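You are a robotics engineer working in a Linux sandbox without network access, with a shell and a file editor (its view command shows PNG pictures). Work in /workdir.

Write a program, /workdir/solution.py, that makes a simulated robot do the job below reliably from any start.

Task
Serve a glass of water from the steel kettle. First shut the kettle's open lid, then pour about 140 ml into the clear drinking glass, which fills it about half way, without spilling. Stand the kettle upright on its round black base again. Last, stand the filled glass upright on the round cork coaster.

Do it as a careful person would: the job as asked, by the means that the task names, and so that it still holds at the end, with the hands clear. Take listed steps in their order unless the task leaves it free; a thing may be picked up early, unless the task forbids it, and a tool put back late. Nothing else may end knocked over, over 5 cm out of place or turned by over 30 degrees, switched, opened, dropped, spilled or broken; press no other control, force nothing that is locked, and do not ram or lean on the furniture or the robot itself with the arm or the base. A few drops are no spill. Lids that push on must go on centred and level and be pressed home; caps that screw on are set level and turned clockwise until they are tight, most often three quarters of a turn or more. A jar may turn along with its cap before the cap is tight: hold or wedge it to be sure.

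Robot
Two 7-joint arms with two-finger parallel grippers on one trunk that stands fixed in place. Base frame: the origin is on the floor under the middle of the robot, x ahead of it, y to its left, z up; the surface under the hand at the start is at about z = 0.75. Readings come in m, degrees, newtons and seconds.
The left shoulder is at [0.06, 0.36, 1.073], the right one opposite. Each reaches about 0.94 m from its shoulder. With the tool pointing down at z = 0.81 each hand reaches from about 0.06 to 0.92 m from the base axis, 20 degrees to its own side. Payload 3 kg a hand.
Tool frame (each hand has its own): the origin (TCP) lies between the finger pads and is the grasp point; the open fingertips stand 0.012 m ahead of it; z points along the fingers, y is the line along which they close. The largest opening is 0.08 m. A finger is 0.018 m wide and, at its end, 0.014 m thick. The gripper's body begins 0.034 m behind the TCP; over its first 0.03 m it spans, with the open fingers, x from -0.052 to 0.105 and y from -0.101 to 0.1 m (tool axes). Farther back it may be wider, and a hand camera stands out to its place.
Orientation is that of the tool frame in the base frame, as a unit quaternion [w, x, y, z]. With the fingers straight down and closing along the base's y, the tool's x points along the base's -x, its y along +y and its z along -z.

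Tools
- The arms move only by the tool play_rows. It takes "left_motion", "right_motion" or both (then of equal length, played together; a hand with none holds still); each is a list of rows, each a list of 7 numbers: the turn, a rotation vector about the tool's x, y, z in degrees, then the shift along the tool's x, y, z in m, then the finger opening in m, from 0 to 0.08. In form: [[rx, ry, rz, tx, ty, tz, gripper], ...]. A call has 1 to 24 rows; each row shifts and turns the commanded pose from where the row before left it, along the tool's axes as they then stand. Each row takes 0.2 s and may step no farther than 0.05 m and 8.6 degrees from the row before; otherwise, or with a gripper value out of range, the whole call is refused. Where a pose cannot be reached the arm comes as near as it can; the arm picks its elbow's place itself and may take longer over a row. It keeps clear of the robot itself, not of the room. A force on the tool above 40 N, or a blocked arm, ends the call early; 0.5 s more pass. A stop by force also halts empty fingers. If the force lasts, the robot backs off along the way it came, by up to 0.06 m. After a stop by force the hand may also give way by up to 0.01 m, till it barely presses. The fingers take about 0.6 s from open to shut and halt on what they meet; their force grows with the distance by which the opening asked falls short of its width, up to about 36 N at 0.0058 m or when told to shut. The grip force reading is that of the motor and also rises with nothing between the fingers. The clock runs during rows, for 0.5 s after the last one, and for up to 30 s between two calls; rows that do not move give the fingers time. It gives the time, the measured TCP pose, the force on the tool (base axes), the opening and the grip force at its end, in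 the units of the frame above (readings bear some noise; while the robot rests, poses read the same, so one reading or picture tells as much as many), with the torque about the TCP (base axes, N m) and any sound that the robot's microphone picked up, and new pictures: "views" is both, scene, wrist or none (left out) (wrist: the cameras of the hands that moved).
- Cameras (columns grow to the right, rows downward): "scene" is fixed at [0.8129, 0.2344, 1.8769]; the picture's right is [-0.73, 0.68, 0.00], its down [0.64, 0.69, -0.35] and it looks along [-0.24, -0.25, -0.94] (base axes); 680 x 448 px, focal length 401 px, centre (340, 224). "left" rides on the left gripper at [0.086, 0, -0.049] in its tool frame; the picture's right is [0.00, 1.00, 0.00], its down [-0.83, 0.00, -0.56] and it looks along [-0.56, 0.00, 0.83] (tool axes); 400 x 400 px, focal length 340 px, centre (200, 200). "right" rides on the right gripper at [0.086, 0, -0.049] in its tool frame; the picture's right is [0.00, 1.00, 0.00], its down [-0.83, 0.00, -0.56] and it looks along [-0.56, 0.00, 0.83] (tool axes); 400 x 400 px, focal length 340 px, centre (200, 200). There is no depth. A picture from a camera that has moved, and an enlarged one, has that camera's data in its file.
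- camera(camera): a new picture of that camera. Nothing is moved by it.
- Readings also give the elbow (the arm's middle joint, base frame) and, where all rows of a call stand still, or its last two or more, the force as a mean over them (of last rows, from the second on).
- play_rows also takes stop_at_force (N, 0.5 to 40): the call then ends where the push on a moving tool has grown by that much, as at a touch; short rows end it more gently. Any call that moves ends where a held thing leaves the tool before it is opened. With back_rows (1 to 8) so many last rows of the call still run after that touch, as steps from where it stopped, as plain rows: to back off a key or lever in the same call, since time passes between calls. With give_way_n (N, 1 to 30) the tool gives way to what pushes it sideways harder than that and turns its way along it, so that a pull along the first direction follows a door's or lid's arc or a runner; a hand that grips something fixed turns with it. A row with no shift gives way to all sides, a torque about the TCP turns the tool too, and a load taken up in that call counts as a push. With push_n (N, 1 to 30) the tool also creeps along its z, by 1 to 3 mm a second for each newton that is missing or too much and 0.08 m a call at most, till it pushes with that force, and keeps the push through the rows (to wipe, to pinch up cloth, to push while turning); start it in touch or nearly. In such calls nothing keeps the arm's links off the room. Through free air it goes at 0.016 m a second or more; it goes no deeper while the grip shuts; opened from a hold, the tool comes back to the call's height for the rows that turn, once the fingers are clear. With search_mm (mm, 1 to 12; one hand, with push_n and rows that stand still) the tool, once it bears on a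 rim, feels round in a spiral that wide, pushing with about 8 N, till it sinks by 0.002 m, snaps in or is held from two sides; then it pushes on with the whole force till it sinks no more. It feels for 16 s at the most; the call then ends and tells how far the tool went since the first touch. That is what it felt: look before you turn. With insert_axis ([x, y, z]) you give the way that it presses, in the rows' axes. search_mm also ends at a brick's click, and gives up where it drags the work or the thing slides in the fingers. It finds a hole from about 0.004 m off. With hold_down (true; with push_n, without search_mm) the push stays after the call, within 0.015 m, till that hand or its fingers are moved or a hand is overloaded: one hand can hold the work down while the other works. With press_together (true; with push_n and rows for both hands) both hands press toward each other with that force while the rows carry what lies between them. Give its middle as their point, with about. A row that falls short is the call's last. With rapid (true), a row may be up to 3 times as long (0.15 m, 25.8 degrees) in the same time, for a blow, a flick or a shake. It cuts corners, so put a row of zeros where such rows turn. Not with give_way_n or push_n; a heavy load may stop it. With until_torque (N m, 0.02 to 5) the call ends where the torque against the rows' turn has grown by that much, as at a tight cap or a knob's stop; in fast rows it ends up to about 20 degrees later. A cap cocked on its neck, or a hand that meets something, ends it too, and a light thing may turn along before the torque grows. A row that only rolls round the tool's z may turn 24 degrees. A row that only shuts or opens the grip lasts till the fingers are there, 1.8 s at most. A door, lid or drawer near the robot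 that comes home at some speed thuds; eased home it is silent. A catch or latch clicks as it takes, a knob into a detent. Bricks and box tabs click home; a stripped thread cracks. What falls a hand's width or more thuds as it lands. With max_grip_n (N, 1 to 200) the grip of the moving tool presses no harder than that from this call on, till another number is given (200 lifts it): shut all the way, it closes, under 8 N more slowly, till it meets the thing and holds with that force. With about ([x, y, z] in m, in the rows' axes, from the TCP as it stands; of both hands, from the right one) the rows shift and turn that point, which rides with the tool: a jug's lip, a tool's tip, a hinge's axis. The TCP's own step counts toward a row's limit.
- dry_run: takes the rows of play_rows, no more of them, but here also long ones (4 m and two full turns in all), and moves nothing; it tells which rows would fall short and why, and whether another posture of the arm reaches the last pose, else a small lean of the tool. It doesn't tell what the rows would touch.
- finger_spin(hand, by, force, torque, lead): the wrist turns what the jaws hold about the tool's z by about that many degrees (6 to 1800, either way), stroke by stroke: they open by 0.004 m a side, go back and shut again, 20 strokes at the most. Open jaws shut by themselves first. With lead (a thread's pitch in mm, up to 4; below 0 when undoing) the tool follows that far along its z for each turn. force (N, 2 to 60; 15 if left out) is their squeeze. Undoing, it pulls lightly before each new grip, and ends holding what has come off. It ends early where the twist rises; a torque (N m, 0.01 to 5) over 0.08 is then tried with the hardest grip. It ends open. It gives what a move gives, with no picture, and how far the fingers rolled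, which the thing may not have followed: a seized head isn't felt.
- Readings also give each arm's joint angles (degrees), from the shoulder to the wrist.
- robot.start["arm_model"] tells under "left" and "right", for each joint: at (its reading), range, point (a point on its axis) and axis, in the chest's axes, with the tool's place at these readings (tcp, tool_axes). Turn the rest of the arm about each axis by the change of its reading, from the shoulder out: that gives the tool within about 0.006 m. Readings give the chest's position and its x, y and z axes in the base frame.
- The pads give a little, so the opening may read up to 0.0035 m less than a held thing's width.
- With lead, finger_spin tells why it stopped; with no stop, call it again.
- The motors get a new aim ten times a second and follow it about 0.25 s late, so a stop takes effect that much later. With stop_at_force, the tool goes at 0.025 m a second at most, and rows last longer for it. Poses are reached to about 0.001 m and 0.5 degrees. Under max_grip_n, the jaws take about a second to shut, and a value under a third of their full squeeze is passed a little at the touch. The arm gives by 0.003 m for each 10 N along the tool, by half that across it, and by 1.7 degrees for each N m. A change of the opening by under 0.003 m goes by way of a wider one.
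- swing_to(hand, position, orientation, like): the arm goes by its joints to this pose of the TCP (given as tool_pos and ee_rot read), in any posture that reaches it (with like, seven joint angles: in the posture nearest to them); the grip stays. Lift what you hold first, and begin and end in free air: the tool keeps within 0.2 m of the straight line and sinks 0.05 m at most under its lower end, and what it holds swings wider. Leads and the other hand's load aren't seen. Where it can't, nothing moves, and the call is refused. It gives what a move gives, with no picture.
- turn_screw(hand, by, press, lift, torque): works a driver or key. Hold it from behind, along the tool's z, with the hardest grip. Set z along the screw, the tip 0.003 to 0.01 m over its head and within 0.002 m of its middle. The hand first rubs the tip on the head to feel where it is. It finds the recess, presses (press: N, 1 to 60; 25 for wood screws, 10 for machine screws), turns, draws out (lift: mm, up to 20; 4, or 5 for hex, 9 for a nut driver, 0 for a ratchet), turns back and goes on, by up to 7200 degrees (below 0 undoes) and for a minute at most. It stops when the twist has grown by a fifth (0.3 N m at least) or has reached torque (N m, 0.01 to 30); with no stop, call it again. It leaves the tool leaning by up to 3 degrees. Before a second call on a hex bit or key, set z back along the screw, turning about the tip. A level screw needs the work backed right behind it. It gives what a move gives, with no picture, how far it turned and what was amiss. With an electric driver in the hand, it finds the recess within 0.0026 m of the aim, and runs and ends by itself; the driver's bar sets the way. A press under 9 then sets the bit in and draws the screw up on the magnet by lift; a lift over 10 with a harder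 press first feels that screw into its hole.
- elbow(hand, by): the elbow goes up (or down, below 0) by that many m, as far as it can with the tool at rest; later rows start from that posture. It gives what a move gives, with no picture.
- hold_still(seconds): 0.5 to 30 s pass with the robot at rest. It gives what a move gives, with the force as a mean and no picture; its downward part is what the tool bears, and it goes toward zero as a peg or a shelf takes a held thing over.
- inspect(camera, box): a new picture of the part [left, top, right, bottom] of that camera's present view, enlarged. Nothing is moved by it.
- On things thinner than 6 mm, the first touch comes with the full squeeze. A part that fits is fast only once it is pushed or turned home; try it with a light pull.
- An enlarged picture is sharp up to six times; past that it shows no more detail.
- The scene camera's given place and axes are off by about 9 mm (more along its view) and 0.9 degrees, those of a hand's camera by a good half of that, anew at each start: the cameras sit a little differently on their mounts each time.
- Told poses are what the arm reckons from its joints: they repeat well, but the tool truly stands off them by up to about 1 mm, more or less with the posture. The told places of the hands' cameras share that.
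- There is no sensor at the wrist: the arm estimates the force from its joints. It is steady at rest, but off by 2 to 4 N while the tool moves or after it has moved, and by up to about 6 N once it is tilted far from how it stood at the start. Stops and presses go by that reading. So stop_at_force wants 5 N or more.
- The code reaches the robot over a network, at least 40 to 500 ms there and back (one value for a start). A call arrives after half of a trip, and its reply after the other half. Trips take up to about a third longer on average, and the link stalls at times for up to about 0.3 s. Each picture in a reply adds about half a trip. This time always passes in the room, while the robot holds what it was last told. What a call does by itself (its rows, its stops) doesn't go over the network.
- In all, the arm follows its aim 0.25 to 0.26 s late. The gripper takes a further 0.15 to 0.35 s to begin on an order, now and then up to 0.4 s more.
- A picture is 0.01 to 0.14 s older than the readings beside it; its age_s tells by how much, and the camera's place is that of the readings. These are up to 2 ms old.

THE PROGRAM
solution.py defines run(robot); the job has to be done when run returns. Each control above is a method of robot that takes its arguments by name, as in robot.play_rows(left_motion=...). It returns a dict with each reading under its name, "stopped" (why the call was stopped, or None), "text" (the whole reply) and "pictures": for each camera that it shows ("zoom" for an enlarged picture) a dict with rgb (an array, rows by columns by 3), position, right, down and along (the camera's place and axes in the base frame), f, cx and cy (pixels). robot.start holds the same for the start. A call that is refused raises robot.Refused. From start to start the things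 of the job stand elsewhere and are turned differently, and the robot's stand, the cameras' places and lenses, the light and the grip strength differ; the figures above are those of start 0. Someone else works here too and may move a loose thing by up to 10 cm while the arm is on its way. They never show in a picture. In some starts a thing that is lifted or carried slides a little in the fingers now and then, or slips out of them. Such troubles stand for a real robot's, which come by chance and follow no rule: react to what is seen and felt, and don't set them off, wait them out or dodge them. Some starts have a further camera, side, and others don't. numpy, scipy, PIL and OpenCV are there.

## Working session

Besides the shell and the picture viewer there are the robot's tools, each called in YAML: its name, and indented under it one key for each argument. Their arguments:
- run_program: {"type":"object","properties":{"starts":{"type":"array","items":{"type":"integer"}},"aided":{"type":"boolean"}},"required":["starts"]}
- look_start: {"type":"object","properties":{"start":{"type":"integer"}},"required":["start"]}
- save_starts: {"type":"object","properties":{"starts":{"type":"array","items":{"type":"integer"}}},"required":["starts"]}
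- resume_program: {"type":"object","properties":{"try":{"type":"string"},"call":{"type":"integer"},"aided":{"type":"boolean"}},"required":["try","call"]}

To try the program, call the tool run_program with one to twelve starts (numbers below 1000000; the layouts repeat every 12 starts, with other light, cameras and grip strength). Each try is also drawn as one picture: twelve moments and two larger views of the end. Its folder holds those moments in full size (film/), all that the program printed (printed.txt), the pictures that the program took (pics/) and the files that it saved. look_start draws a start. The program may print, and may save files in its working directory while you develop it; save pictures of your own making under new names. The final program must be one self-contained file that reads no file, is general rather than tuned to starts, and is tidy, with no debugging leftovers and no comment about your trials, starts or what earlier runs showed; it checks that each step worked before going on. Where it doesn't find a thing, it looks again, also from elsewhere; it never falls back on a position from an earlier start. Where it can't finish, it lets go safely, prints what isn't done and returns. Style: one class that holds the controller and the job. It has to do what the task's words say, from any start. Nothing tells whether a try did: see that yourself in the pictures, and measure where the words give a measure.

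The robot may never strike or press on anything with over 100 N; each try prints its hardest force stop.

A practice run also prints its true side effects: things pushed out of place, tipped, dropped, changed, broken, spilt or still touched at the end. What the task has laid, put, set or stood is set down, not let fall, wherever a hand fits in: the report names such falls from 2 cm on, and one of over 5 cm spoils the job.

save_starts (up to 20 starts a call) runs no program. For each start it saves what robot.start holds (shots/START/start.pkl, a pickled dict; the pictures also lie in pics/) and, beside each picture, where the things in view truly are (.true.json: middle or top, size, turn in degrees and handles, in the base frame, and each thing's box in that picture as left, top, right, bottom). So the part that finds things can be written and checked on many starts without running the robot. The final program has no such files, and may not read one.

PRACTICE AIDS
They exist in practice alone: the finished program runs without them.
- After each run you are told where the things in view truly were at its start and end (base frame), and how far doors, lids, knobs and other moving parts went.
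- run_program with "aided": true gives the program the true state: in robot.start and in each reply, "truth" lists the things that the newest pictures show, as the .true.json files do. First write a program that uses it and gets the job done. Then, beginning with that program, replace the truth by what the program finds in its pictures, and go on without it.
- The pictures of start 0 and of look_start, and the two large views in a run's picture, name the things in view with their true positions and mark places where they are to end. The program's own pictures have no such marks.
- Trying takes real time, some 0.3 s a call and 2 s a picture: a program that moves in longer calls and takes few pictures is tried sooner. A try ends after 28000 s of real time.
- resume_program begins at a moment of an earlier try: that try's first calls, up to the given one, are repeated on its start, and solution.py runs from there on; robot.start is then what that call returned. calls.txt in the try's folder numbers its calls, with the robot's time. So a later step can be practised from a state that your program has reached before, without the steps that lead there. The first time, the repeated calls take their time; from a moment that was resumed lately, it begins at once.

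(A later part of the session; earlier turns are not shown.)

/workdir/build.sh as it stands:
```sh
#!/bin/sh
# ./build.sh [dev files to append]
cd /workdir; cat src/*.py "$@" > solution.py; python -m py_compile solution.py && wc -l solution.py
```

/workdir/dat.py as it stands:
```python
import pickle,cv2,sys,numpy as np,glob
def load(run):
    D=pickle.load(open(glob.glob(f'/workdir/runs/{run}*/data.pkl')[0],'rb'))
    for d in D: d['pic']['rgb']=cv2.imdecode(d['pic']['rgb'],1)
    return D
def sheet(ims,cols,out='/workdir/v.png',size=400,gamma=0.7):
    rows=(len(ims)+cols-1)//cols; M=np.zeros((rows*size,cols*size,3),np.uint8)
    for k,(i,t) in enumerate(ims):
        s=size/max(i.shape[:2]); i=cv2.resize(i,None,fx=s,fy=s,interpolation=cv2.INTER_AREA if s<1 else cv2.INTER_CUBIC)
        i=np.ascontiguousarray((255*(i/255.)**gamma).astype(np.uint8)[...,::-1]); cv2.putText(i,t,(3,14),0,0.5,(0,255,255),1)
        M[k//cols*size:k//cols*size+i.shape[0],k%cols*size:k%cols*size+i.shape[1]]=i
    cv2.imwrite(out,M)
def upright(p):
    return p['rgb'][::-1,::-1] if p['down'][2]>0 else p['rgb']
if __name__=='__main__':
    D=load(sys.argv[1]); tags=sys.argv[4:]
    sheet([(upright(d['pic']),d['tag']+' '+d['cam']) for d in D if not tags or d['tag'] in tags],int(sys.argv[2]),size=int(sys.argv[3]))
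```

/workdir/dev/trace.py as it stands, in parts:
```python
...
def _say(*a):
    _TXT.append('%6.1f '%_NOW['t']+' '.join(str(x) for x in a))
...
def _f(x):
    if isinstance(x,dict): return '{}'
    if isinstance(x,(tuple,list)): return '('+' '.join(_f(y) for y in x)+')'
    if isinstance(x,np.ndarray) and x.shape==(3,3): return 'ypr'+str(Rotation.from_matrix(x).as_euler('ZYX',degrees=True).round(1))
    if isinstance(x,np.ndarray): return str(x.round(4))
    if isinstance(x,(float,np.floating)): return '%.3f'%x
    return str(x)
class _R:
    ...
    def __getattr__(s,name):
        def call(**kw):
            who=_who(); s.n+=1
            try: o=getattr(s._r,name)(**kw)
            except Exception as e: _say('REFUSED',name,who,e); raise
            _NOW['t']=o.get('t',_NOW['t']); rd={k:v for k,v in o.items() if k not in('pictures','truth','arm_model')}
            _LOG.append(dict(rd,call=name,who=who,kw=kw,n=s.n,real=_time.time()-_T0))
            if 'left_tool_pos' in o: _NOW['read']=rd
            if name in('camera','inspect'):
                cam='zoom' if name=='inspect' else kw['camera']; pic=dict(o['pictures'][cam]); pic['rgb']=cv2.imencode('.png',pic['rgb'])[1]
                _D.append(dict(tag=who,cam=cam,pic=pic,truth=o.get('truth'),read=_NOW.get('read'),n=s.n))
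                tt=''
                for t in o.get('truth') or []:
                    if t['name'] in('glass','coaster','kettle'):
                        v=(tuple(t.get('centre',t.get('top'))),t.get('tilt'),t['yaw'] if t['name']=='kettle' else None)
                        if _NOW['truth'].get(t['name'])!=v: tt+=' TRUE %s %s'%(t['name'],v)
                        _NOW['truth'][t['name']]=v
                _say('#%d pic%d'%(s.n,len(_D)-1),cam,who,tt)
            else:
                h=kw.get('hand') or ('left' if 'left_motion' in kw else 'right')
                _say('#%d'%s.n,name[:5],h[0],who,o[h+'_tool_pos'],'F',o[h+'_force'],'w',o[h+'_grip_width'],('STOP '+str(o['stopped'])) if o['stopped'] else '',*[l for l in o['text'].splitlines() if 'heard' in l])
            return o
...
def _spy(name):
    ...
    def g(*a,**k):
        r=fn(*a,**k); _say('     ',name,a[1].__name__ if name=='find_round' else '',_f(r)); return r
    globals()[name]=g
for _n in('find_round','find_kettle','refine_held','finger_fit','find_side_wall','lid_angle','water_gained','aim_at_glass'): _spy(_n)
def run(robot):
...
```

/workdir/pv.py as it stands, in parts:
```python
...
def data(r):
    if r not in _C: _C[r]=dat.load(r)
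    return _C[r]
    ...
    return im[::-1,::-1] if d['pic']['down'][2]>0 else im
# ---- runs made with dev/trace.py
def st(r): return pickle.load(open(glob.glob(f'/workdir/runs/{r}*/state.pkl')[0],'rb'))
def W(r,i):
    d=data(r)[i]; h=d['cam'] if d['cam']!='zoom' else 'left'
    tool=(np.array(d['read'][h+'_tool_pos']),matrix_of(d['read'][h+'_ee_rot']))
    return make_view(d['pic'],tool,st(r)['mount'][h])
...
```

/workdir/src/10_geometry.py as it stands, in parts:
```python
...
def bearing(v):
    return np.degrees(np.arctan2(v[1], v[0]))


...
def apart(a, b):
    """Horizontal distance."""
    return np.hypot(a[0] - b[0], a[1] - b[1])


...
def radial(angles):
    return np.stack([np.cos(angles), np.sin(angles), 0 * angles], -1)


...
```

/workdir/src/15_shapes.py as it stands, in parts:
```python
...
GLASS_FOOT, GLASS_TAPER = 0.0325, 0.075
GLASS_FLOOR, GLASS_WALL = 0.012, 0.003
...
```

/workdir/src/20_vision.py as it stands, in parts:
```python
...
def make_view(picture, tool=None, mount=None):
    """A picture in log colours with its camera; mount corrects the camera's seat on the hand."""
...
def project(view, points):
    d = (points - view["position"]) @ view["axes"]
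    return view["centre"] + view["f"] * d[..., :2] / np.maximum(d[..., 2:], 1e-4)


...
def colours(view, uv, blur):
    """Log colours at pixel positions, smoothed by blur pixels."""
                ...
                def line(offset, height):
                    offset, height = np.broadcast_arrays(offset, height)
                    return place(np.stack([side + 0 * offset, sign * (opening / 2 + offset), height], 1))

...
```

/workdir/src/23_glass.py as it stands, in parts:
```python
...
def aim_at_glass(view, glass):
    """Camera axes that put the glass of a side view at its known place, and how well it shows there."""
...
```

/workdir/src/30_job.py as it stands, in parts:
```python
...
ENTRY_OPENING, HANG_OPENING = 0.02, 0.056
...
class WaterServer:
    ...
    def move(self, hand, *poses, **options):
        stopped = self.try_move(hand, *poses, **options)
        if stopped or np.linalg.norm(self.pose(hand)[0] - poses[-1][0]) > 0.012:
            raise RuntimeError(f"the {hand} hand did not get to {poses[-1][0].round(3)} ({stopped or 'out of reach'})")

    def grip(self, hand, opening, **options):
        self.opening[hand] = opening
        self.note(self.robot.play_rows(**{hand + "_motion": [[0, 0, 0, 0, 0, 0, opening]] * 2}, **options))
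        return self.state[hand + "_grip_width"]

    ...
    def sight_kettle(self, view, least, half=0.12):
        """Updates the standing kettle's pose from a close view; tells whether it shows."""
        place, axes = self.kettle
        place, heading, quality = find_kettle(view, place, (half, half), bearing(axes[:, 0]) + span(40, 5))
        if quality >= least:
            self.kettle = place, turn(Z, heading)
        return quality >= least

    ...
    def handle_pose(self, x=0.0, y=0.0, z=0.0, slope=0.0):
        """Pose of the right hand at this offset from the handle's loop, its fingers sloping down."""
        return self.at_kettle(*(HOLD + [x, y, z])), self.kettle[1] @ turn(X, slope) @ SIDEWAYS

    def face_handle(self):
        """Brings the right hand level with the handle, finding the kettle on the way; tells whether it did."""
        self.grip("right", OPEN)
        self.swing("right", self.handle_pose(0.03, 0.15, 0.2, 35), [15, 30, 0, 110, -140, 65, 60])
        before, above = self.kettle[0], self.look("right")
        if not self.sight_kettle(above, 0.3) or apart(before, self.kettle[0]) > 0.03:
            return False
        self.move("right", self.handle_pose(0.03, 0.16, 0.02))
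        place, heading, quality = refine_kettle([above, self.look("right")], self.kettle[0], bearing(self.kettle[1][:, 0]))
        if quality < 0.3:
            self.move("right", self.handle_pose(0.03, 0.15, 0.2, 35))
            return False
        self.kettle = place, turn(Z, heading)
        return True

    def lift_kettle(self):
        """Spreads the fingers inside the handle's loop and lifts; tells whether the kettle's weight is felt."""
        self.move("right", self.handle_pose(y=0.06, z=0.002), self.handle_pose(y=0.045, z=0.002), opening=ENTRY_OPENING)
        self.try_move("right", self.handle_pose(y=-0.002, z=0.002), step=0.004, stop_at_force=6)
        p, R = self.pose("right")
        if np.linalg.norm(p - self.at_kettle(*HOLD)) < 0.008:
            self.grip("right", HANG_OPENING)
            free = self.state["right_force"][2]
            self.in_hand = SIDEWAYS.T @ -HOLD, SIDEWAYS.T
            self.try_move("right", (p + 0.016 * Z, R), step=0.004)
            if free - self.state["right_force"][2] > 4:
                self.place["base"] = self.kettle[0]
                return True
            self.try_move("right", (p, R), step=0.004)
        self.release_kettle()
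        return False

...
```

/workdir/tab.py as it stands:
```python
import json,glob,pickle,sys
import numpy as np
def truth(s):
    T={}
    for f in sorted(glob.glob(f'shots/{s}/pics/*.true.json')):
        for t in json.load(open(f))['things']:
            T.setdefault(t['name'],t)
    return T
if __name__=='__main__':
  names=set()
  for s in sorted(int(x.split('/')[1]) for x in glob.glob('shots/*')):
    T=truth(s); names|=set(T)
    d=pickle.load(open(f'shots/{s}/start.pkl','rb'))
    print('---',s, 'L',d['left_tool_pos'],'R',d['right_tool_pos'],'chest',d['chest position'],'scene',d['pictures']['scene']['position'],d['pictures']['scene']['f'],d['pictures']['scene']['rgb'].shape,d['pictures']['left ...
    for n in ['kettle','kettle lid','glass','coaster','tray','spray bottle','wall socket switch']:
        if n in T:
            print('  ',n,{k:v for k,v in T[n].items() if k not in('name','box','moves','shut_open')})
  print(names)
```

```bash
cd /workdir; python - <<'EOF'
p='src/30_job.py'; s=open(p).read()
s=s.replace('''            self.grip("right", HANG_OPENING)
            free = self.state["right_force"][2]
''','''            free = self.state["right_force"][2]
            self.grip("right", HANG_OPENING)
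''')
s=s.replace('''if not self.sight_kettle(above, 0.3) or''','''if not self.sight_kettle(above, 0.27) or''')
s=s.replace('''        if quality < 0.3:
            self.move("right", self.handle_pose(0.03, 0.15, 0.2, 35))''','''        if quality < 0.2 or apart(place, self.kettle[0]) > 0.01:
            self.move("right", self.handle_pose(0.03, 0.15, 0.2, 35))''')
open(p,'w').write(s)
p='dev/trace.py'; s=open(p).read()
s=s.replace("if t['name'] in('glass','coaster','kettle'):","if t['name'] in('glass','coaster','kettle') and 'centre' in t:")
s=s.replace("for _n in('find_round',","for _n in('refine_kettle','find_round',")
s=s.replace("r=fn(*a,**k); _say(","r=fn(*a,**k)\n        if _sys._getframe(1).f_code.co_name!='find_kettle': _say(")
s=s.replace("else '',_f(r)); return r","else '',_f(r))\n        return r")
open(p,'w').write(s)
EOF
tail -15 dev/trace.py; ./build.sh dev/trace.py; python mock.py 2>&1 | tail -15
```

```text
def _spy(name):
    fn=globals()[name]
    def g(*a,**k):
        r=fn(*a,**k)
        if _sys._getframe(1).f_code.co_name!='find_kettle': _say('     ',name,a[1].__name__ if name=='find_round' else '',_f(r))
        return r
    globals()[name]=g
for _n in('refine_kettle','find_round','find_kettle','refine_held','finger_fit','find_side_wall','lid_angle','water_gained','aim_at_glass'): _spy(_n)
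def run(robot):
    w=WaterServer(_R(robot))
    try: w.run()
    except Exception: _say(_tb.format_exc()); print(_tb.format_exc())
    finally:
        _pk.dump(_D,open('data.pkl','wb')); _pk.dump(_LOG,open('log.pkl','wb')); _pk.dump({'mount':w.mount,'arms':w.arms,'wall':w.wall},open('state.pkl','wb'))
        open('trace.txt','w').write('\n'.join(_TXT)+'\n'); print('t',_NOW['t'],'real',round(_time.time()-_T0))
1115 solution.py
--- events
Served about 137 ml.
   start 0 t 185 kettle t 49 calls 89 pics 45 ml 137 glass off 0.000 kettle off 0.000 wall margin 0.068 ['event near glass']
Served about 137 ml.
   start 7 t 210 kettle t 49 calls 104 pics 50 ml 137 glass off 0.000 kettle off 0.000 wall margin 0.059 ['event near coaster', 'unreachable left [ 0.475 -0.341  0.841]', 'unreachable left [ 0.475 -0.341  0.841]', 'unreachable left [ 0.475 -0.341  0.841]', 'unreachable left [ 0.475 -0.341  0.841]']
Served about 137 ml.
   start 3 t 201 kettle t 49 calls 99 pics 47 ml 137 glass off 0.007 kettle off 0.000 wall margin 0.033 ['event near coaster']
Served about 137 ml.
   start 4 t 211 kettle t 49 calls 108 pics 51 ml 137 glass off 0.000 kettle off 0.000 wall margin 0.058 ['event carry', 'event carry full']
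Served about 137 ml.
   start 5 t 238 kettle t 68 calls 112 pics 53 ml 137 glass off 0.000 kettle off 0.000 wall margin 0.055 ['event tilting']
Served about 139 ml.
   start 6 t 278 kettle t 93 calls 134 pics 67 ml 139 glass off 0.000 kettle off 0.000 wall margin 0.055 ['event pouring']
Served about 137 ml.
   start 2 t 169 kettle t 49 calls 83 pics 41 ml 137 glass off 0.000 kettle off 0.000 wall margin 0.076 ['event miss handle']
```

run_program:
  starts: [9,1,4]
  aided: true

```text
start 9: the program ran to its end; ended at 158 s after 119 calls; force stops 0; side effects: none; picture: runs/017_start9/film.png
truly, at the start (base frame, m): kettle lid middle [0.832, 0.001, 0.996], turned to 79.9 degrees (shut 0.0, open 80.0); kettle middle [0.832, 0.008, 0.858], turned -93.0 degrees; glass middle [0.712, 0.269, 0.8], turned -56.0 degrees; coaster top [0.348, 0.093, 0.756], turned 0.0 degrees; spray trigger middle [0.686, -0.23, 0.917], turned to -0.0 degrees (shut 0.0, open 20.0); kettle switch middle [0.828, -0.066, 0.947], turned to 0.0 degrees (shut 0.0, open 14.0); spray bottle middle [0.665, -0.236, 0.853], turned -165.0 degrees; coiled cord middle [0.773, 0.491, 1.014]; red cloth middle [0.682, -0.131, 0.761], its own corners [[0.625, -0.186, 0.756], [0.609, -0.174, 0.757], [0.744, -0.171, 0.759], [0.758, -0.164, 0.756]], 43% lying open; tray middle [0.71, -0.167, 0.759], turned -93.0 degrees
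truly, at the end (base frame, m): kettle lid middle [0.834, 0.036, 0.942], turned to -0.0 degrees (shut 0.0, open 80.0); kettle middle [0.835, 0.009, 0.858], turned -88.0 degrees; glass middle [0.348, 0.093, 0.806], turned -55.0 degrees; coaster top [0.348, 0.093, 0.756], turned 0.0 degrees
truly, parts that move: kettle lid turns from 0 (shut) to 80 (open) degrees: 79.9 at the start, -0 to 79.9 on the way, -0 at the end; spray trigger turns from 0 (shut) to 20 (open) degrees: -0 at the start, -0 to -0 on the way, -0 at the end; kettle switch turns from 0 (shut) to 14 (open) degrees: 0 at the start, 0 to 0 on the way, 0 at the end; kettle socket switch turns from 0 (shut) to 14 (open) degrees: 14 at the start, 14 to 14 on the way, 14 at the end; left desk drawer slides from 0 (shut) to 350 (open) mm: 0 at the start, 0 to 0 on the way, 0 at the end
Not done: pour the water.
t 158.2 real 465

start 1: the program ran to its end; ended at 150 s after 117 calls; force stops 0; side effects: none; picture: runs/017_start1/film.png
truly, at the start (base frame, m): kettle lid middle [0.882, 0.001, 0.996], turned to 79.9 degrees (shut 0.0, open 80.0); kettle middle [0.882, 0.008, 0.858], turned -93.0 degrees; glass middle [0.576, -0.026, 0.8], turned 12.0 degrees; coaster top [0.399, 0.196, 0.756], turned -74.0 degrees; wall socket switch middle [0.469, 0.541, 1.076], turned to 0.0 degrees (shut 0.0, open 14.0); spray trigger middle [0.736, -0.23, 0.917], turned to -0.0 degrees (shut 0.0, open 20.0); coaster middle [0.399, 0.196, 0.753], turned -74.0 degrees; coiled cord middle [0.823, 0.491, 1.014]; kettle switch middle [0.878, -0.066, 0.947], turned to 0.0 degrees (shut 0.0, open 14.0)
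truly, at the end (base frame, m): kettle lid middle [0.881, 0.038, 0.942], turned to -0.0 degrees (shut 0.0, open 80.0); kettle middle [0.881, 0.01, 0.858], turned -91.0 degrees; glass middle [0.397, 0.196, 0.806], turned 12.0 degrees; coaster top [0.399, 0.196, 0.756], turned -74.0 degrees
truly, parts that move: kettle lid turns from 0 (shut) to 80 (open) degrees: 79.9 at the start, -0 to 79.9 on the way, -0 at the end; wall socket switch turns from 0 (shut) to 14 (open) degrees: 0 at the start, 0 to 0 on the way, 0 at the end; spray trigger turns from 0 (shut) to 20 (open) degrees: -0 at the start, -0 to -0 on the way, -0 at the end; kettle switch turns from 0 (shut) to 14 (open) degrees: 0 at the start, 0 to 0 on the way, 0 at the end; kettle socket switch turns from 0 (shut) to 14 (open) degrees: 14 at the start, 14 to 14 on the way, 14 at the end; left desk drawer slides from 0 (shut) to 350 (open) mm: 0 at the start, 0 to 0 on the way, 0 at the end; middle desk drawer slides from 0 (shut) to 350 (open) mm: 0 at the start, 0 to 0 on the way, 0 at the end
Not done: pour the water.
t 150.0 real 434

start 4: the program ran to its end; ended at 171 s after 125 calls; force stops 0; side effects: none; picture: runs/017_start4/film.png
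truly, at the start (base frame, m): kettle lid middle [0.832, 0.001, 0.996], turned to 79.9 degrees (shut 0.0, open 80.0); kettle middle [0.832, 0.008, 0.858], turned -93.0 degrees; glass middle [0.46, 0.268, 0.8], turned 42.0 degrees; coaster top [0.362, 0.011, 0.756], turned -163.0 degrees; spray trigger middle [0.686, -0.23, 0.917], turned to -0.0 degrees (shut 0.0, open 20.0); kettle switch middle [0.828, -0.066, 0.947], turned to 0.0 degrees (shut 0.0, open 14.0); spray bottle middle [0.665, -0.236, 0.853], turned -165.0 degrees; coiled cord middle [0.773, 0.491, 1.014]; red cloth middle [0.682, -0.131, 0.761], its own corners [[0.625, -0.186, 0.756], [0.609, -0.174, 0.757], [0.744, -0.171, 0.759], [0.758, -0.164, 0.756]], 43% lying open; tray middle [0.71, -0.167, 0.759], turned -93.0 degrees
truly, at the end (base frame, m): kettle lid middle [0.834, 0.036, 0.942], turned to -0.0 degrees (shut 0.0, open 80.0); kettle middle [0.834, 0.009, 0.858], turned -89.0 degrees; glass middle [0.363, 0.01, 0.806], turned 41.0 degrees
truly, parts that move: kettle lid turns from 0 (shut) to 80 (open) degrees: 79.9 at the start, -0 to 79.9 on the way, -0 at the end; spray trigger turns from 0 (shut) to 20 (open) degrees: -0 at the start, -0 to -0 on the way, -0 at the end; kettle switch turns from 0 (shut) to 14 (open) degrees: 0 at the start, 0 to 0 on the way, 0 at the end; kettle socket switch turns from 0 (shut) to 14 (open) degrees: 14 at the start, 14 to 14 on the way, 14 at the end; left desk drawer slides from 0 (shut) to 350 (open) mm: 0 at the start, 0 to 0 on the way, 0 at the end
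Served about 143 ml.
t 170.9 real 498
```

```bash
cd /workdir; grep -n "" runs/017_start9/trace.txt | sed -n '62,175p' | cut -d: -f2- | cut -c1-190 | grep -v "zoom pour"
```

```text
  67.1 #48 play_ r take_kettle/face_handle/grip [0.3998, -0.5, 1.1999] F [0.1, 0.1, -1.3] w 0.08 
  69.8 #49 swing r take_kettle/face_handle/swing [0.6724, -0.0176, 1.08] F [1.1, -2.0, 1.4] w 0.08 
  69.8 #50 pic13 right take_kettle/face_handle 
  69.8       find_kettle  ([0.8371 0.0364 0.75  ] 86.850 0.340)
  72.6 #51 play_ r take_kettle/face_handle [0.6623, -0.0162, 0.9005] F [1.1, -2.5, 2.2] w 0.08 
  72.6 #52 pic14 right take_kettle/face_handle 
  72.6       refine_kettle  ([0.8367 0.0363 0.75  ] 87.198 0.287)
  74.6 #53 play_ r take_kettle/lift_kettle [0.7764, -0.0543, 0.8819] F [1.2, -3.4, 2.5] w 0.0201 
  77.7 #54 play_ r take_kettle/lift_kettle [0.8179, -0.0562, 0.8818] F [0.5, -3.2, 3.5] w 0.0201 STOP stopped in row 12 (right hand): the force on the tool changed by as much as was asked; t
  79.3 #55 play_ r take_kettle/lift_kettle/grip [0.8179, -0.0565, 0.8794] F [0.8, -1.9, -5.6] w 0.0539 
  81.0 #56 play_ r take_kettle/lift_kettle [0.8183, -0.0567, 0.8982] F [1.3, -3.4, -8.5] w 0.0544 
  84.4 #57 play_ r pour [0.6555, -0.0209, 0.9919] F [1.7, -3.7, -8.2] w 0.0544 
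  84.4 #58 pic15 left pour  TRUE kettle ((0.663, 0.035, 0.95), 20, -86.0)
  84.4       aim_at_glass  (ypr[ 45.4  -0.2 111.3] 0.571)
  86.9 #59 play_ r pour [0.6497, 0.0443, 1.0053] F [0.1, -3.7, -5.9] w 0.0536 
  86.9 #60 pic16 left pour  TRUE kettle ((0.66, 0.068, 0.94), 53, -86.0)
  86.9       refine_held  ([ 0.673  -0.0015  0.851 ] ypr[90.  52.5 -6.3] 0.277)
  88.1 #61 play_ r pour [0.6532, 0.045, 1.0061] F [-1.2, -2.9, -7.8] w 0.0541 
  88.1       water_gained  0.000
  90.0 #64 play_ r pour [0.6516, 0.0518, 1.0069] F [-0.2, -4.1, -7.4] w 0.0541 
  90.0       water_gained  0.000
  91.6 #66 play_ r pour [0.6512, 0.0593, 1.0077] F [0.3, -4.2, -9.4] w 0.0541 
  91.6       water_gained  0.000
  93.1 #68 play_ r pour [0.651, 0.0667, 1.0119] F [-0.5, -3.5, -7.9] w 0.0541 
  93.1       water_gained  0.000
  94.5 #70 play_ r pour [0.6497, 0.073, 1.018] F [-1.9, -3.5, -8.4] w 0.0543 
  94.5       water_gained  0.000
  96.2 #72 play_ r pour [0.6499, 0.0819, 1.0238] F [0.4, -3.5, -7.2] w 0.0543 
  96.2       water_gained  0.000
  97.7 #74 play_ r pour [0.6489, 0.088, 1.0283] F [1.2, -3.9, -7.5] w 0.0544 
  97.7       water_gained  0.000
  99.3 #76 play_ r pour [0.6472, 0.0963, 1.034] F [2.1, -3.4, -10.0] w 0.0548 
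  99.3       water_gained  6.569
 100.6 #78 play_ r pour [0.6483, 0.1022, 1.0365] F [1.2, -2.4, -7.8] w 0.055 
 100.6       water_gained  6.569
 101.8 #80 play_ r pour [0.6465, 0.107, 1.0387] F [1.3, -1.9, -7.2] w 0.0552 
 101.8       water_gained  257.473
 103.5 #82 play_ r pour [0.6494, 0.0846, 1.0267] F [-0.8, -1.9, -6.1] w 0.0558 
 103.5       water_gained  107.225
 108.6 #84 play_ r put_kettle_back/right_kettle [0.823, -0.0584, 1.0036] F [-0.6, -1.8, -8.3] w 0.0555 
 109.8 #85 play_ l put_kettle_back/rise [0.5203, 0.3248, 1.0103] F [-2.6, -3.5, -1.4] w 0.08 
 111.2 #86 play_ l put_kettle_back [0.6234, 0.2497, 1.0895] F [-3.5, -3.2, -1.1] w 0.08 
 111.2 #87 pic29 left put_kettle_back  TRUE kettle ((0.834, 0.005, 0.978), 4, -90.0)
 111.2       find_round base_score ([0.8367 0.0339 0.75  ] 0.731)
 111.2       refine_held  ([0.8337 0.0278 0.8694] ypr[85.   1.9  2. ] 0.463)
 113.2 #88 play_ r put_kettle_back [0.8256, -0.055, 0.8898] F [2.0, -1.6, -6.4] w 0.0555 
 116.0 #89 play_ r put_kettle_back [0.8252, -0.0564, 0.8796] F [2.1, -3.0, 1.3] w 0.0552 STOP stopped in row 10 (right hand): the force on the tool changed by as much as was asked; the comma
 117.6 #90 play_ r put_kettle_back/release_kettle/grip [0.8247, -0.0555, 0.8795] F [1.0, -2.2, 2.1] w 0.0203 
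 118.5 #91 play_ r put_kettle_back/release_kettle [0.8248, -0.0556, 0.882] F [1.1, -2.9, 2.0] w 0.0203 
 120.9 #92 play_ r put_kettle_back/release_kettle [0.7799, -0.0579, 0.8821] F [0.8, -2.6, 2.5] w 0.0203 
 123.1 #93 play_ r put_kettle_back/release_kettle [0.6711, -0.0206, 1.0797] F [0.0, -0.9, 0.4] w 0.0203 
 123.1 #94 pic30 left put_kettle_back  TRUE kettle ((0.835, 0.009, 0.858), 0, -88.0)
 123.1       find_kettle  ([0.8368 0.0348 0.75  ] 91.398 0.566)
 126.6 #95 swing r rest/swing [0.3997, -0.4999, 1.2002] F [-0.3, 0.5, 0.6] w 0.0203 
 129.2 #96 swing l serve_glass/scan/swing [0.3807, 0.2998, 1.25] F [-0.4, -1.0, 1.1] w 0.08 
 129.2 #97 pic31 left serve_glass/scan 
 129.2       find_round cork_score ([0.3519 0.0927 0.75  ] 0.651)
 131.6 #98 swing l serve_glass/bring_glass/hover/swing [0.5683, 0.1962, 1.0095] F [-1.3, -2.7, 0.0] w 0.08 
 131.6 #99 pic32 left serve_glass/bring_glass/hover 
 131.6       find_round rim_score ([0.6491 0.1961 0.75  ] 0.918)
 133.1 #100 play_ l serve_glass/bring_glass/hover [0.6046, 0.1956, 0.9304] F [0.0, -0.6, 0.3] w 0.08 
 133.1 #101 pic33 left serve_glass/bring_glass/hover 
 133.1       find_round rim_score ([0.6482 0.1964 0.75  ] 0.835)
 134.5 #102 play_ l serve_glass/bring_glass/hover [0.6027, 0.1966, 0.8758] F [-0.6, -1.6, -1.9] w 0.08 
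 134.5 #103 pic34 left serve_glass/bring_glass/hover 
 134.5       find_round rim_score ([0.6477 0.1971 0.75  ] 0.561)
 136.3 #104 play_ l serve_glass/bring_glass/grasp_glass [0.6031, 0.197, 0.8201] F [-1.5, -2.9, 0.6] w 0.08 
 138.2 #105 play_ l serve_glass/bring_glass/grasp_glass [0.6471, 0.1978, 0.8208] F [-1.3, -4.0, -1.5] w 0.08 
 139.6 #106 play_ l serve_glass/bring_glass/grasp_glass/grip [0.6471, 0.1973, 0.8209] F [-2.1, -4.3, -1.6] w 0.0751 
 141.1 #107 play_ l serve_glass/bring_glass/carry_glass [0.647, 0.1975, 0.8403] F [-0.5, -2.7, -6.2] w 0.0751 
 143.7 #108 play_ l serve_glass/bring_glass/carry_glass [0.4602, 0.1974, 0.8419] F [1.0, -1.7, -4.8] w 0.0751 
 146.0 #109 play_ l serve_glass/bring_glass/carry_glass [0.3526, 0.0929, 0.8422] F [-0.4, -0.9, -2.9] w 0.0751 
 146.0 #110 pic35 left serve_glass/bring_glass/over_coaster  TRUE glass ((0.352, 0.092, 0.821), 1, None)
 146.0       find_round cork_score ([0.348  0.0935 0.75  ] 0.423)
 147.1 #111 play_ l serve_glass/bring_glass/over_coaster [0.348, 0.0935, 0.8421] F [-1.8, -1.8, -3.8] w 0.0751 
 147.1 #112 pic36 left serve_glass/bring_glass/over_coaster  TRUE glass ((0.348, 0.093, 0.822), 1, None)
 147.1       find_round cork_score ([0.348  0.0932 0.75  ] 0.440)
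 150.4 #113 play_ l serve_glass/bring_glass/set_glass_down [0.348, 0.0936, 0.8269] F [-0.1, -3.4, -2.9] w 0.0751 STOP stopped in row 9 (left hand): the force on the tool changed by as much a
 151.8 #114 play_ l serve_glass/bring_glass/set_glass_down/release_glass/grip [0.348, 0.0936, 0.8269] F [-0.3, -2.9, -1.6] w 0.08 
 153.5 #115 play_ l serve_glass/bring_glass/set_glass_down/release_glass [0.3031, 0.093, 0.8272] F [-0.3, -3.3, -1.4] w 0.08 
 154.8 #116 play_ l serve_glass/bring_glass/set_glass_down/release_glass/rise [0.3024, 0.0941, 0.9393] F [-1.3, -3.1, -1.1] w 0.08 
 154.8 #117 pic37 left serve_glass/bring_glass  TRUE glass ((0.348, 0.093, 0.806), 0, None)
 154.8       find_round cork_score ([0.3485 0.0935 0.75  ] 0.468)
 154.8       find_round rim_score ([0.3494 0.0932 0.756 ] 0.873)
 156.0 #118 play_ l serve_glass/bring_glass/rise [0.3029, 0.0937, 0.9707] F [-0.9, -1.5, -1.4] w 0.08 
 158.2 #119 swing l let_go/rest/swing [0.3798, 0.3001, 1.2503] F [0.3, -2.7, -2.0] w 0.08 
```

View /workdir/runs/017_start4/film.png

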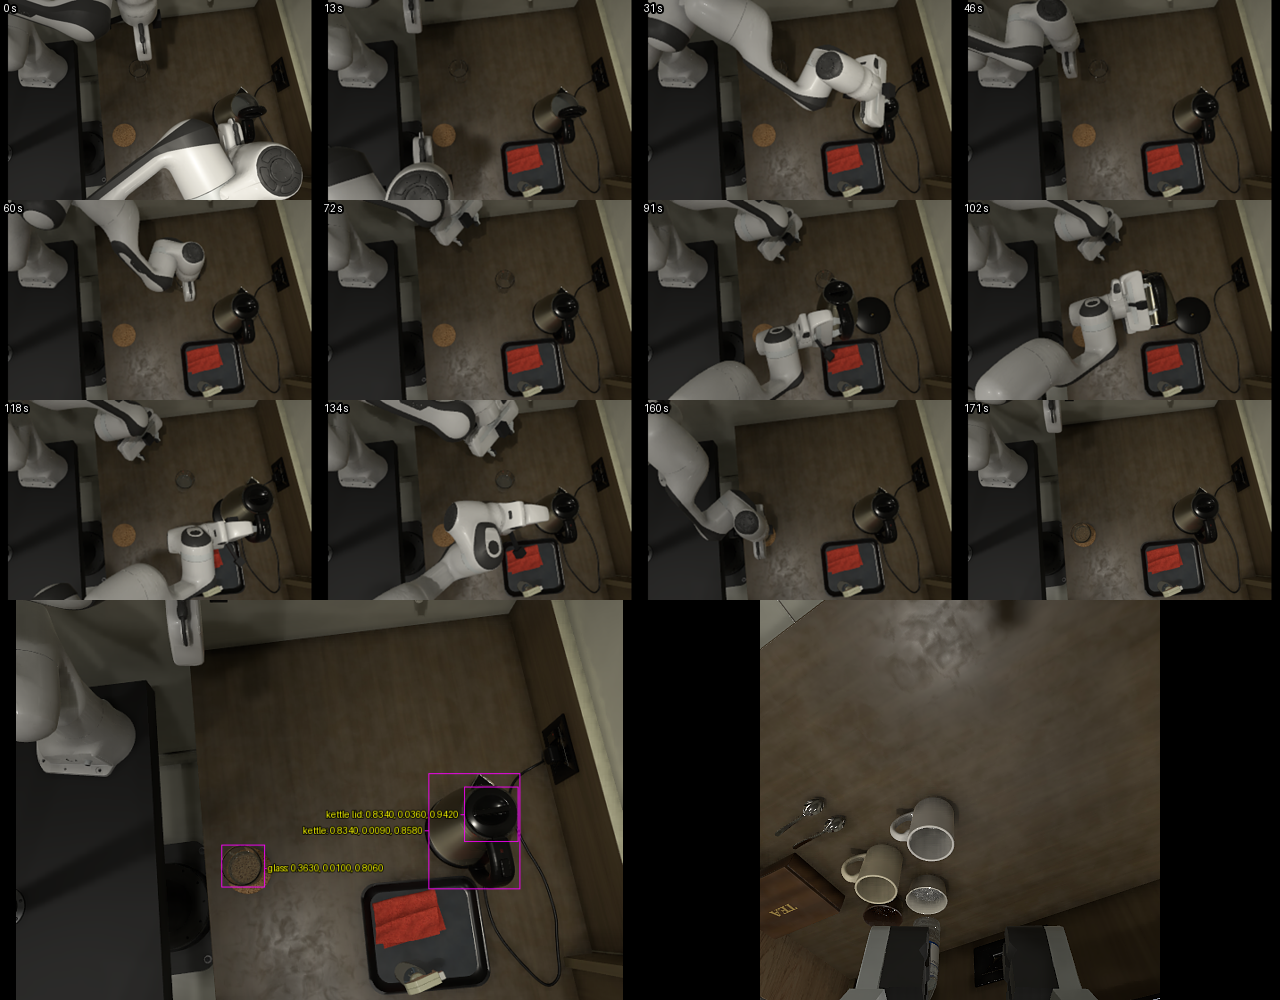

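```bash
cd /workdir; for r in 017_start1 017_start4; do echo $r; grep -E "water_gained|refine_held|aim_at|TRUE kettle" runs/$r/trace.txt | cut -c1-150 | awk '{$1=$1};1' | tr '\n' ';'; echo; done
cat > t_z.py <<'EOF'
from pv import *
r=sys.argv[1]; D=data(r); ims=[]
for i,d in enumerate(D):
    if d['cam']=='zoom':
        k=[t for t in d['truth'] if t['name']=='kettle']
        ims.append((dat.upright(d['pic']),'%d t%.1f tilt %s'%(i,d['read']['t'],k[0].get('tilt') if k else '')))
print(ims[0][0].shape)
sheet(ims[-int(sys.argv[2]):],4,size=400)
EOF
python t_z.py 017_start9 8
```

```text
017_start1
3.2 #3 pic0 left calibrate TRUE kettle ((0.882, 0.008, 0.858), 0, -93.0) TRUE glass ((0.576, -0.026, 0.8), 0, None);82.8 #60 pic16 left pour TRUE kettle ((0.703, 0.036, 0.951), 20, -87.0);82.8 aim_at_glass (ypr[ 44.7 -0.3 111.1] 0.529);85.4 #62 pic17 left pour TRUE kettle ((0.702, 0.069, 0.94), 54, -88.0);85.4 refine_held ([ 0.709 -0.0067 0.8497] ypr[89.2 53. -4.7] 0.306);86.4 #64 pic18 zoom pour/zoom_on_glass TRUE kettle ((0.702, 0.068, 0.941), 56, -82.0);86.4 water_gained 0.000;87.8 #67 pic20 zoom pour/measure/zoom_on_glass TRUE kettle ((0.702, 0.072, 0.941), 58, -82.0);87.8 water_gained 0.000;89.4 #69 pic21 zoom pour/measure/zoom_on_glass TRUE kettle ((0.701, 0.076, 0.94), 62, -81.0);89.4 water_gained 0.000;90.9 #71 pic22 zoom pour/measure/zoom_on_glass TRUE kettle ((0.701, 0.079, 0.944), 65, -81.0);90.9 water_gained 0.000;92.4 #73 pic23 zoom pour/measure/zoom_on_glass TRUE kettle ((0.701, 0.083, 0.949), 67, -81.0);92.4 water_gained 0.000;93.9 #75 pic24 zoom pour/measure/zoom_on_glass TRUE kettle ((0.701, 0.087, 0.954), 71, -80.0);93.9 water_gained 0.000;95.4 #77 pic25 zoom pour/measure/zoom_on_glass TRUE kettle ((0.699, 0.091, 0.96), 74, -79.0);95.4 water_gained 0.000;96.9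 #79 pic26 zoom pour/measure/zoom_on_glass TRUE kettle ((0.7, 0.096, 0.964), 77, -80.0);96.9 water_gained 0.000;98.3 #81 pic27 zoom pour/measure/zoom_on_glass TRUE kettle ((0.699, 0.1, 0.969), 79, -76.0);98.3 water_gained 244.353;99.8 #83 pic28 zoom pour/measure/zoom_on_glass TRUE kettle ((0.7, 0.088, 0.956), 72, -80.0);99.8 water_gained 79.611;107.3 #87 pic29 left put_kettle_back TRUE kettle ((0.884, 0.004, 0.981), 3, -92.0);107.3 refine_held ([0.8847 0.0267 0.8689] ypr[84.8 1.5 1.3] 0.451);119.0 #94 pic30 left put_kettle_back TRUE kettle ((0.881, 0.01, 0.858), 0, -91.0);
017_start4
3.0 #3 pic0 left calibrate TRUE kettle ((0.832, 0.008, 0.858), 0, -93.0) TRUE glass ((0.46, 0.268, 0.8), 0, None);91.2 #60 pic16 left pour TRUE kettle ((0.662, 0.035, 0.951), 20, -86.0);91.2 aim_at_glass (ypr[4.490e+01 1.000e-01 1.116e+02] 0.480);93.6 #62 pic17 left pour TRUE kettle ((0.658, 0.068, 0.941), 53, -85.0);93.6 refine_held ([ 0.667 -0.0018 0.8495] ypr[91. 51.9 -3.6] 0.261);94.8 #64 pic18 zoom pour/zoom_on_glass TRUE kettle ((0.656, 0.066, 0.941), 56, -81.0);94.8 water_gained 0.000;96.7 #67 pic20 zoom pour/measure/zoom_on_glass TRUE kettle ((0.656, 0.071, 0.94), 59, -81.0);96.7 water_gained 0.000;98.3 #69 pic21 zoom pour/measure/zoom_on_glass TRUE kettle ((0.656, 0.074, 0.94), 62, -81.0);98.3 water_gained 0.000;100.0 #71 pic22 zoom pour/measure/zoom_on_glass TRUE kettle ((0.654, 0.078, 0.944), 65, -80.0);100.0 water_gained 0.000;101.7 #73 pic23 zoom pour/measure/zoom_on_glass TRUE kettle ((0.655, 0.082, 0.95), 68, -80.0);101.7 water_gained 0.000;103.3 #75 pic24 zoom pour/measure/zoom_on_glass TRUE kettle ((0.656, 0.086, 0.954), 71, -79.0);103.3 water_gained 0.000;105.0 #77 pic25 zoom pour/measure/zoom_on_glass TRUE kettle ((0.654, 0.089, 0.96), 74, -77.0);105.0 water_gained 0.000;106.4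 #79 pic26 zoom pour/measure/zoom_on_glass TRUE kettle ((0.653, 0.095, 0.965), 76, -76.0);106.4 water_gained 28.233;107.7 #81 pic27 zoom pour/measure/zoom_on_glass TRUE kettle ((0.654, 0.098, 0.967), 78, -76.0);107.7 water_gained 57.790;108.9 #83 pic28 zoom pour/measure/zoom_on_glass TRUE kettle ((0.653, 0.099, 0.97), 80, -73.0);108.9 water_gained 86.209;110.2 #85 pic29 zoom pour/measure/zoom_on_glass TRUE kettle ((0.653, 0.102, 0.972), 81, -72.0);110.2 water_gained 118.393;111.2 #87 pic30 zoom pour/measure/zoom_on_glass TRUE kettle ((0.653, 0.103, 0.973), 81, -71.0);111.2 water_gained 132.364;112.9 #89 pic31 zoom pour/measure/zoom_on_glass TRUE kettle ((0.654, 0.089, 0.96), 74, -78.0);112.9 water_gained 143.008;121.5 #93 pic32 left put_kettle_back TRUE kettle ((0.832, 0.005, 0.979), 3, -91.0);121.5 refine_held ([0.8344 0.0309 0.8711] ypr[84.6 0.9 1. ] 0.444);133.8 #100 pic33 left put_kettle_back TRUE kettle ((0.834, 0.009, 0.858), 0, -89.0);
(400, 400, 3)
```

View /workdir/v.png

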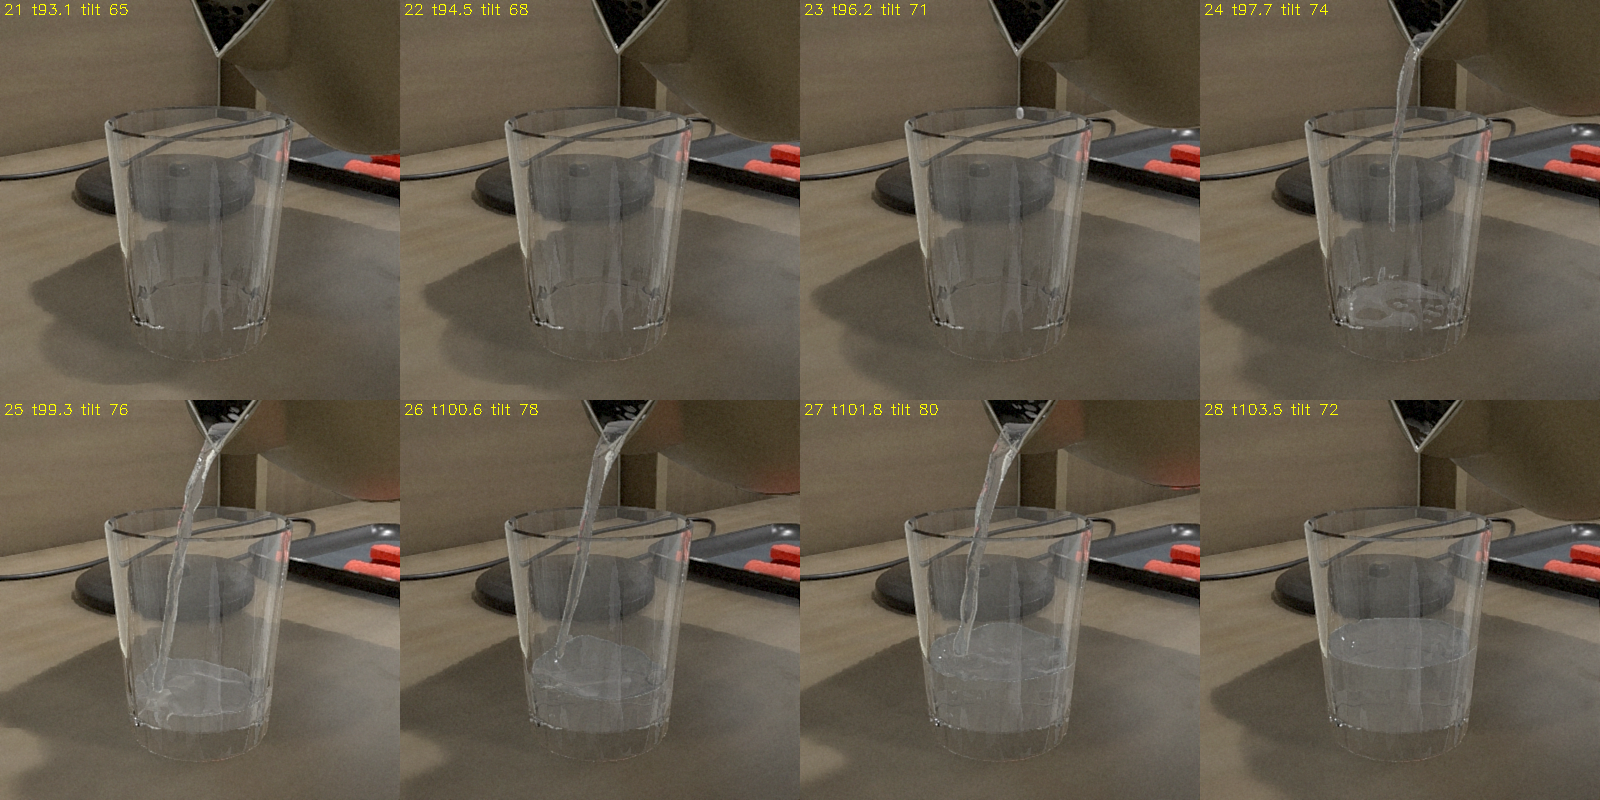

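```bash
cd /workdir; cat >> pv.py <<'EOF'
import re
def pour_views(r):
    "zoom views of the first pour, with the glass place the program used"
    D=data(r); T=open(glob.glob(f'/workdir/runs/{r}*/trace.txt')[0]).read()
    T=T[:T.index('aim_at_glass')]; glass=np.array([float(x) for x in re.findall(r'rim_score \(\[(.*?)\]',T)[-1].split()])
    i0=[i for i,d in enumerate(D) if d['tag'].startswith('pour') and d['cam']=='left'][0]
    wide=W(r,i0); wide['axes'],q=aim_at_glass(wide,glass)
    Zs=[(i,dict(make_view(d['pic']),position=wide['position'],axes=wide['axes'])) for i,d in enumerate(D) if d['cam']=='zoom']
    return glass,wide,Zs
EOF
cat > t_z2.py <<'EOF'
from pv import *
ims=[]
for r in ('017_start9','017_start1','017_start4'):
    glass,wide,Zs=pour_views(r)
    for ref,sel in((0,[-4,-2,-1]),(7,[-4,-2,-1])):
        for k in sel:
            i,v=Zs[k]; g=cv2.GaussianBlur(v['log']-Zs[ref][1]['log'],(0,0),1.2)
            ims.append((np.clip(128+g*300,0,255).astype(np.uint8)[::-1,::-1],'%s %d-%d'%(r[4:],i,Zs[ref][0])))
sheet(ims,6,size=300,gamma=1)
EOF
python t_z2.py
```

```text
(no output)
```

View /workdir/v.png

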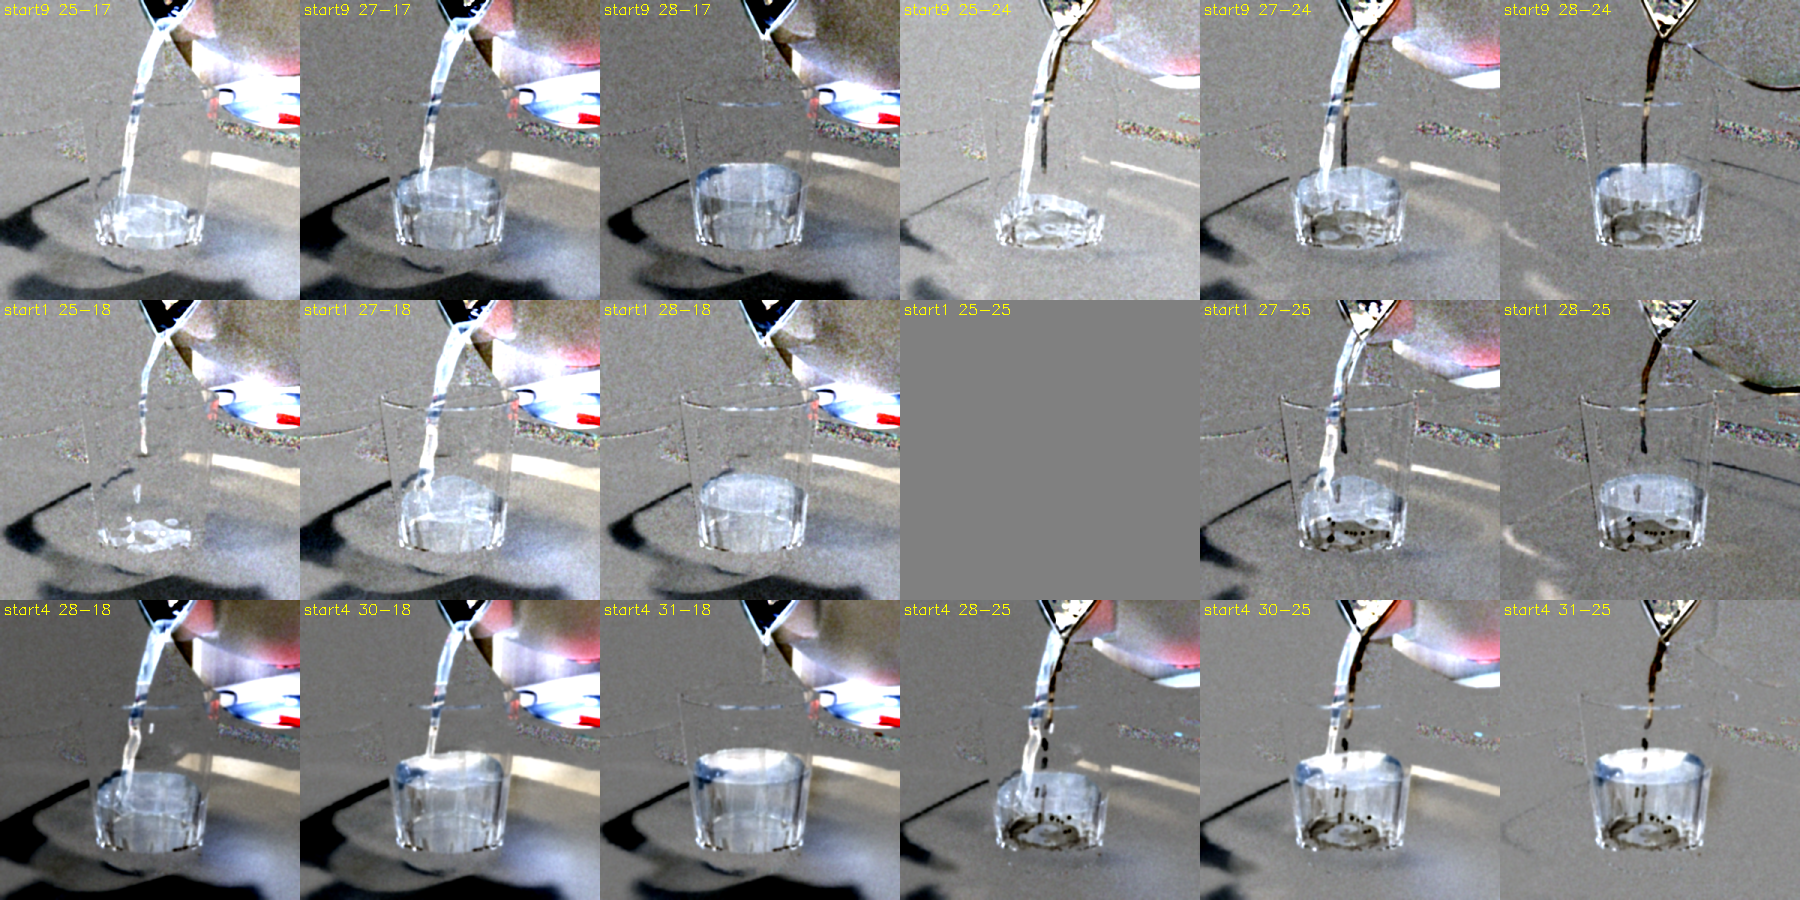

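```bash
cd /workdir; cat > t_z3.py <<'EOF'
from pv import *
def profile(view,before,glass,w,half=55):
    levels=np.arange(0.0,0.095,0.00025)
    out=radial(np.radians(bearing(glass-view["position"])+np.linspace(-half,half,31)))
    points=glass+(GLASS_FOOT-GLASS_WALL+GLASS_TAPER*levels)[:,None,None]*out+levels[:,None,None]*Z
    uv=project(view,points); g=(colours(view,uv,1.2)-colours(before,uv,1.2))
    return levels,g@w
M=np.full((1200,1500,3),255,np.uint8)
for a,r in enumerate(sys.argv[1:]):
    glass,wide,Zs=pour_views(r)
    for b,w in enumerate(([-0.3,0.3,1.0],[-1,0,1.])):
        for k,(i,v) in enumerate(Zs[-8:]):
            L,g=profile(v,Zs[0][1],glass,np.array(w)); g=np.median(g,1)
            col=[int(c) for c in cv2.applyColorMap(np.uint8([[k*32+15]]),cv2.COLORMAP_JET)[0,0]]
            pts=np.stack([b*750+L*7500,a*400+300-g*(400 if b==0 else 1200)],1).astype(np.int32); cv2.polylines(M,[pts],False,col,1,cv2.LINE_AA)
        cv2.line(M,(b*750,a*400+300),(b*750+720,a*400+300),(0,0,0))
        for l in range(0,100,10): cv2.putText(M,str(l),(int(b*750+l*7.5),a*400+390),0,0.4,(0,0,0))
cv2.imwrite('v.png',M)
EOF
python t_z3.py 017_start9 017_start1 017_start4
```

```text
(no output)
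```

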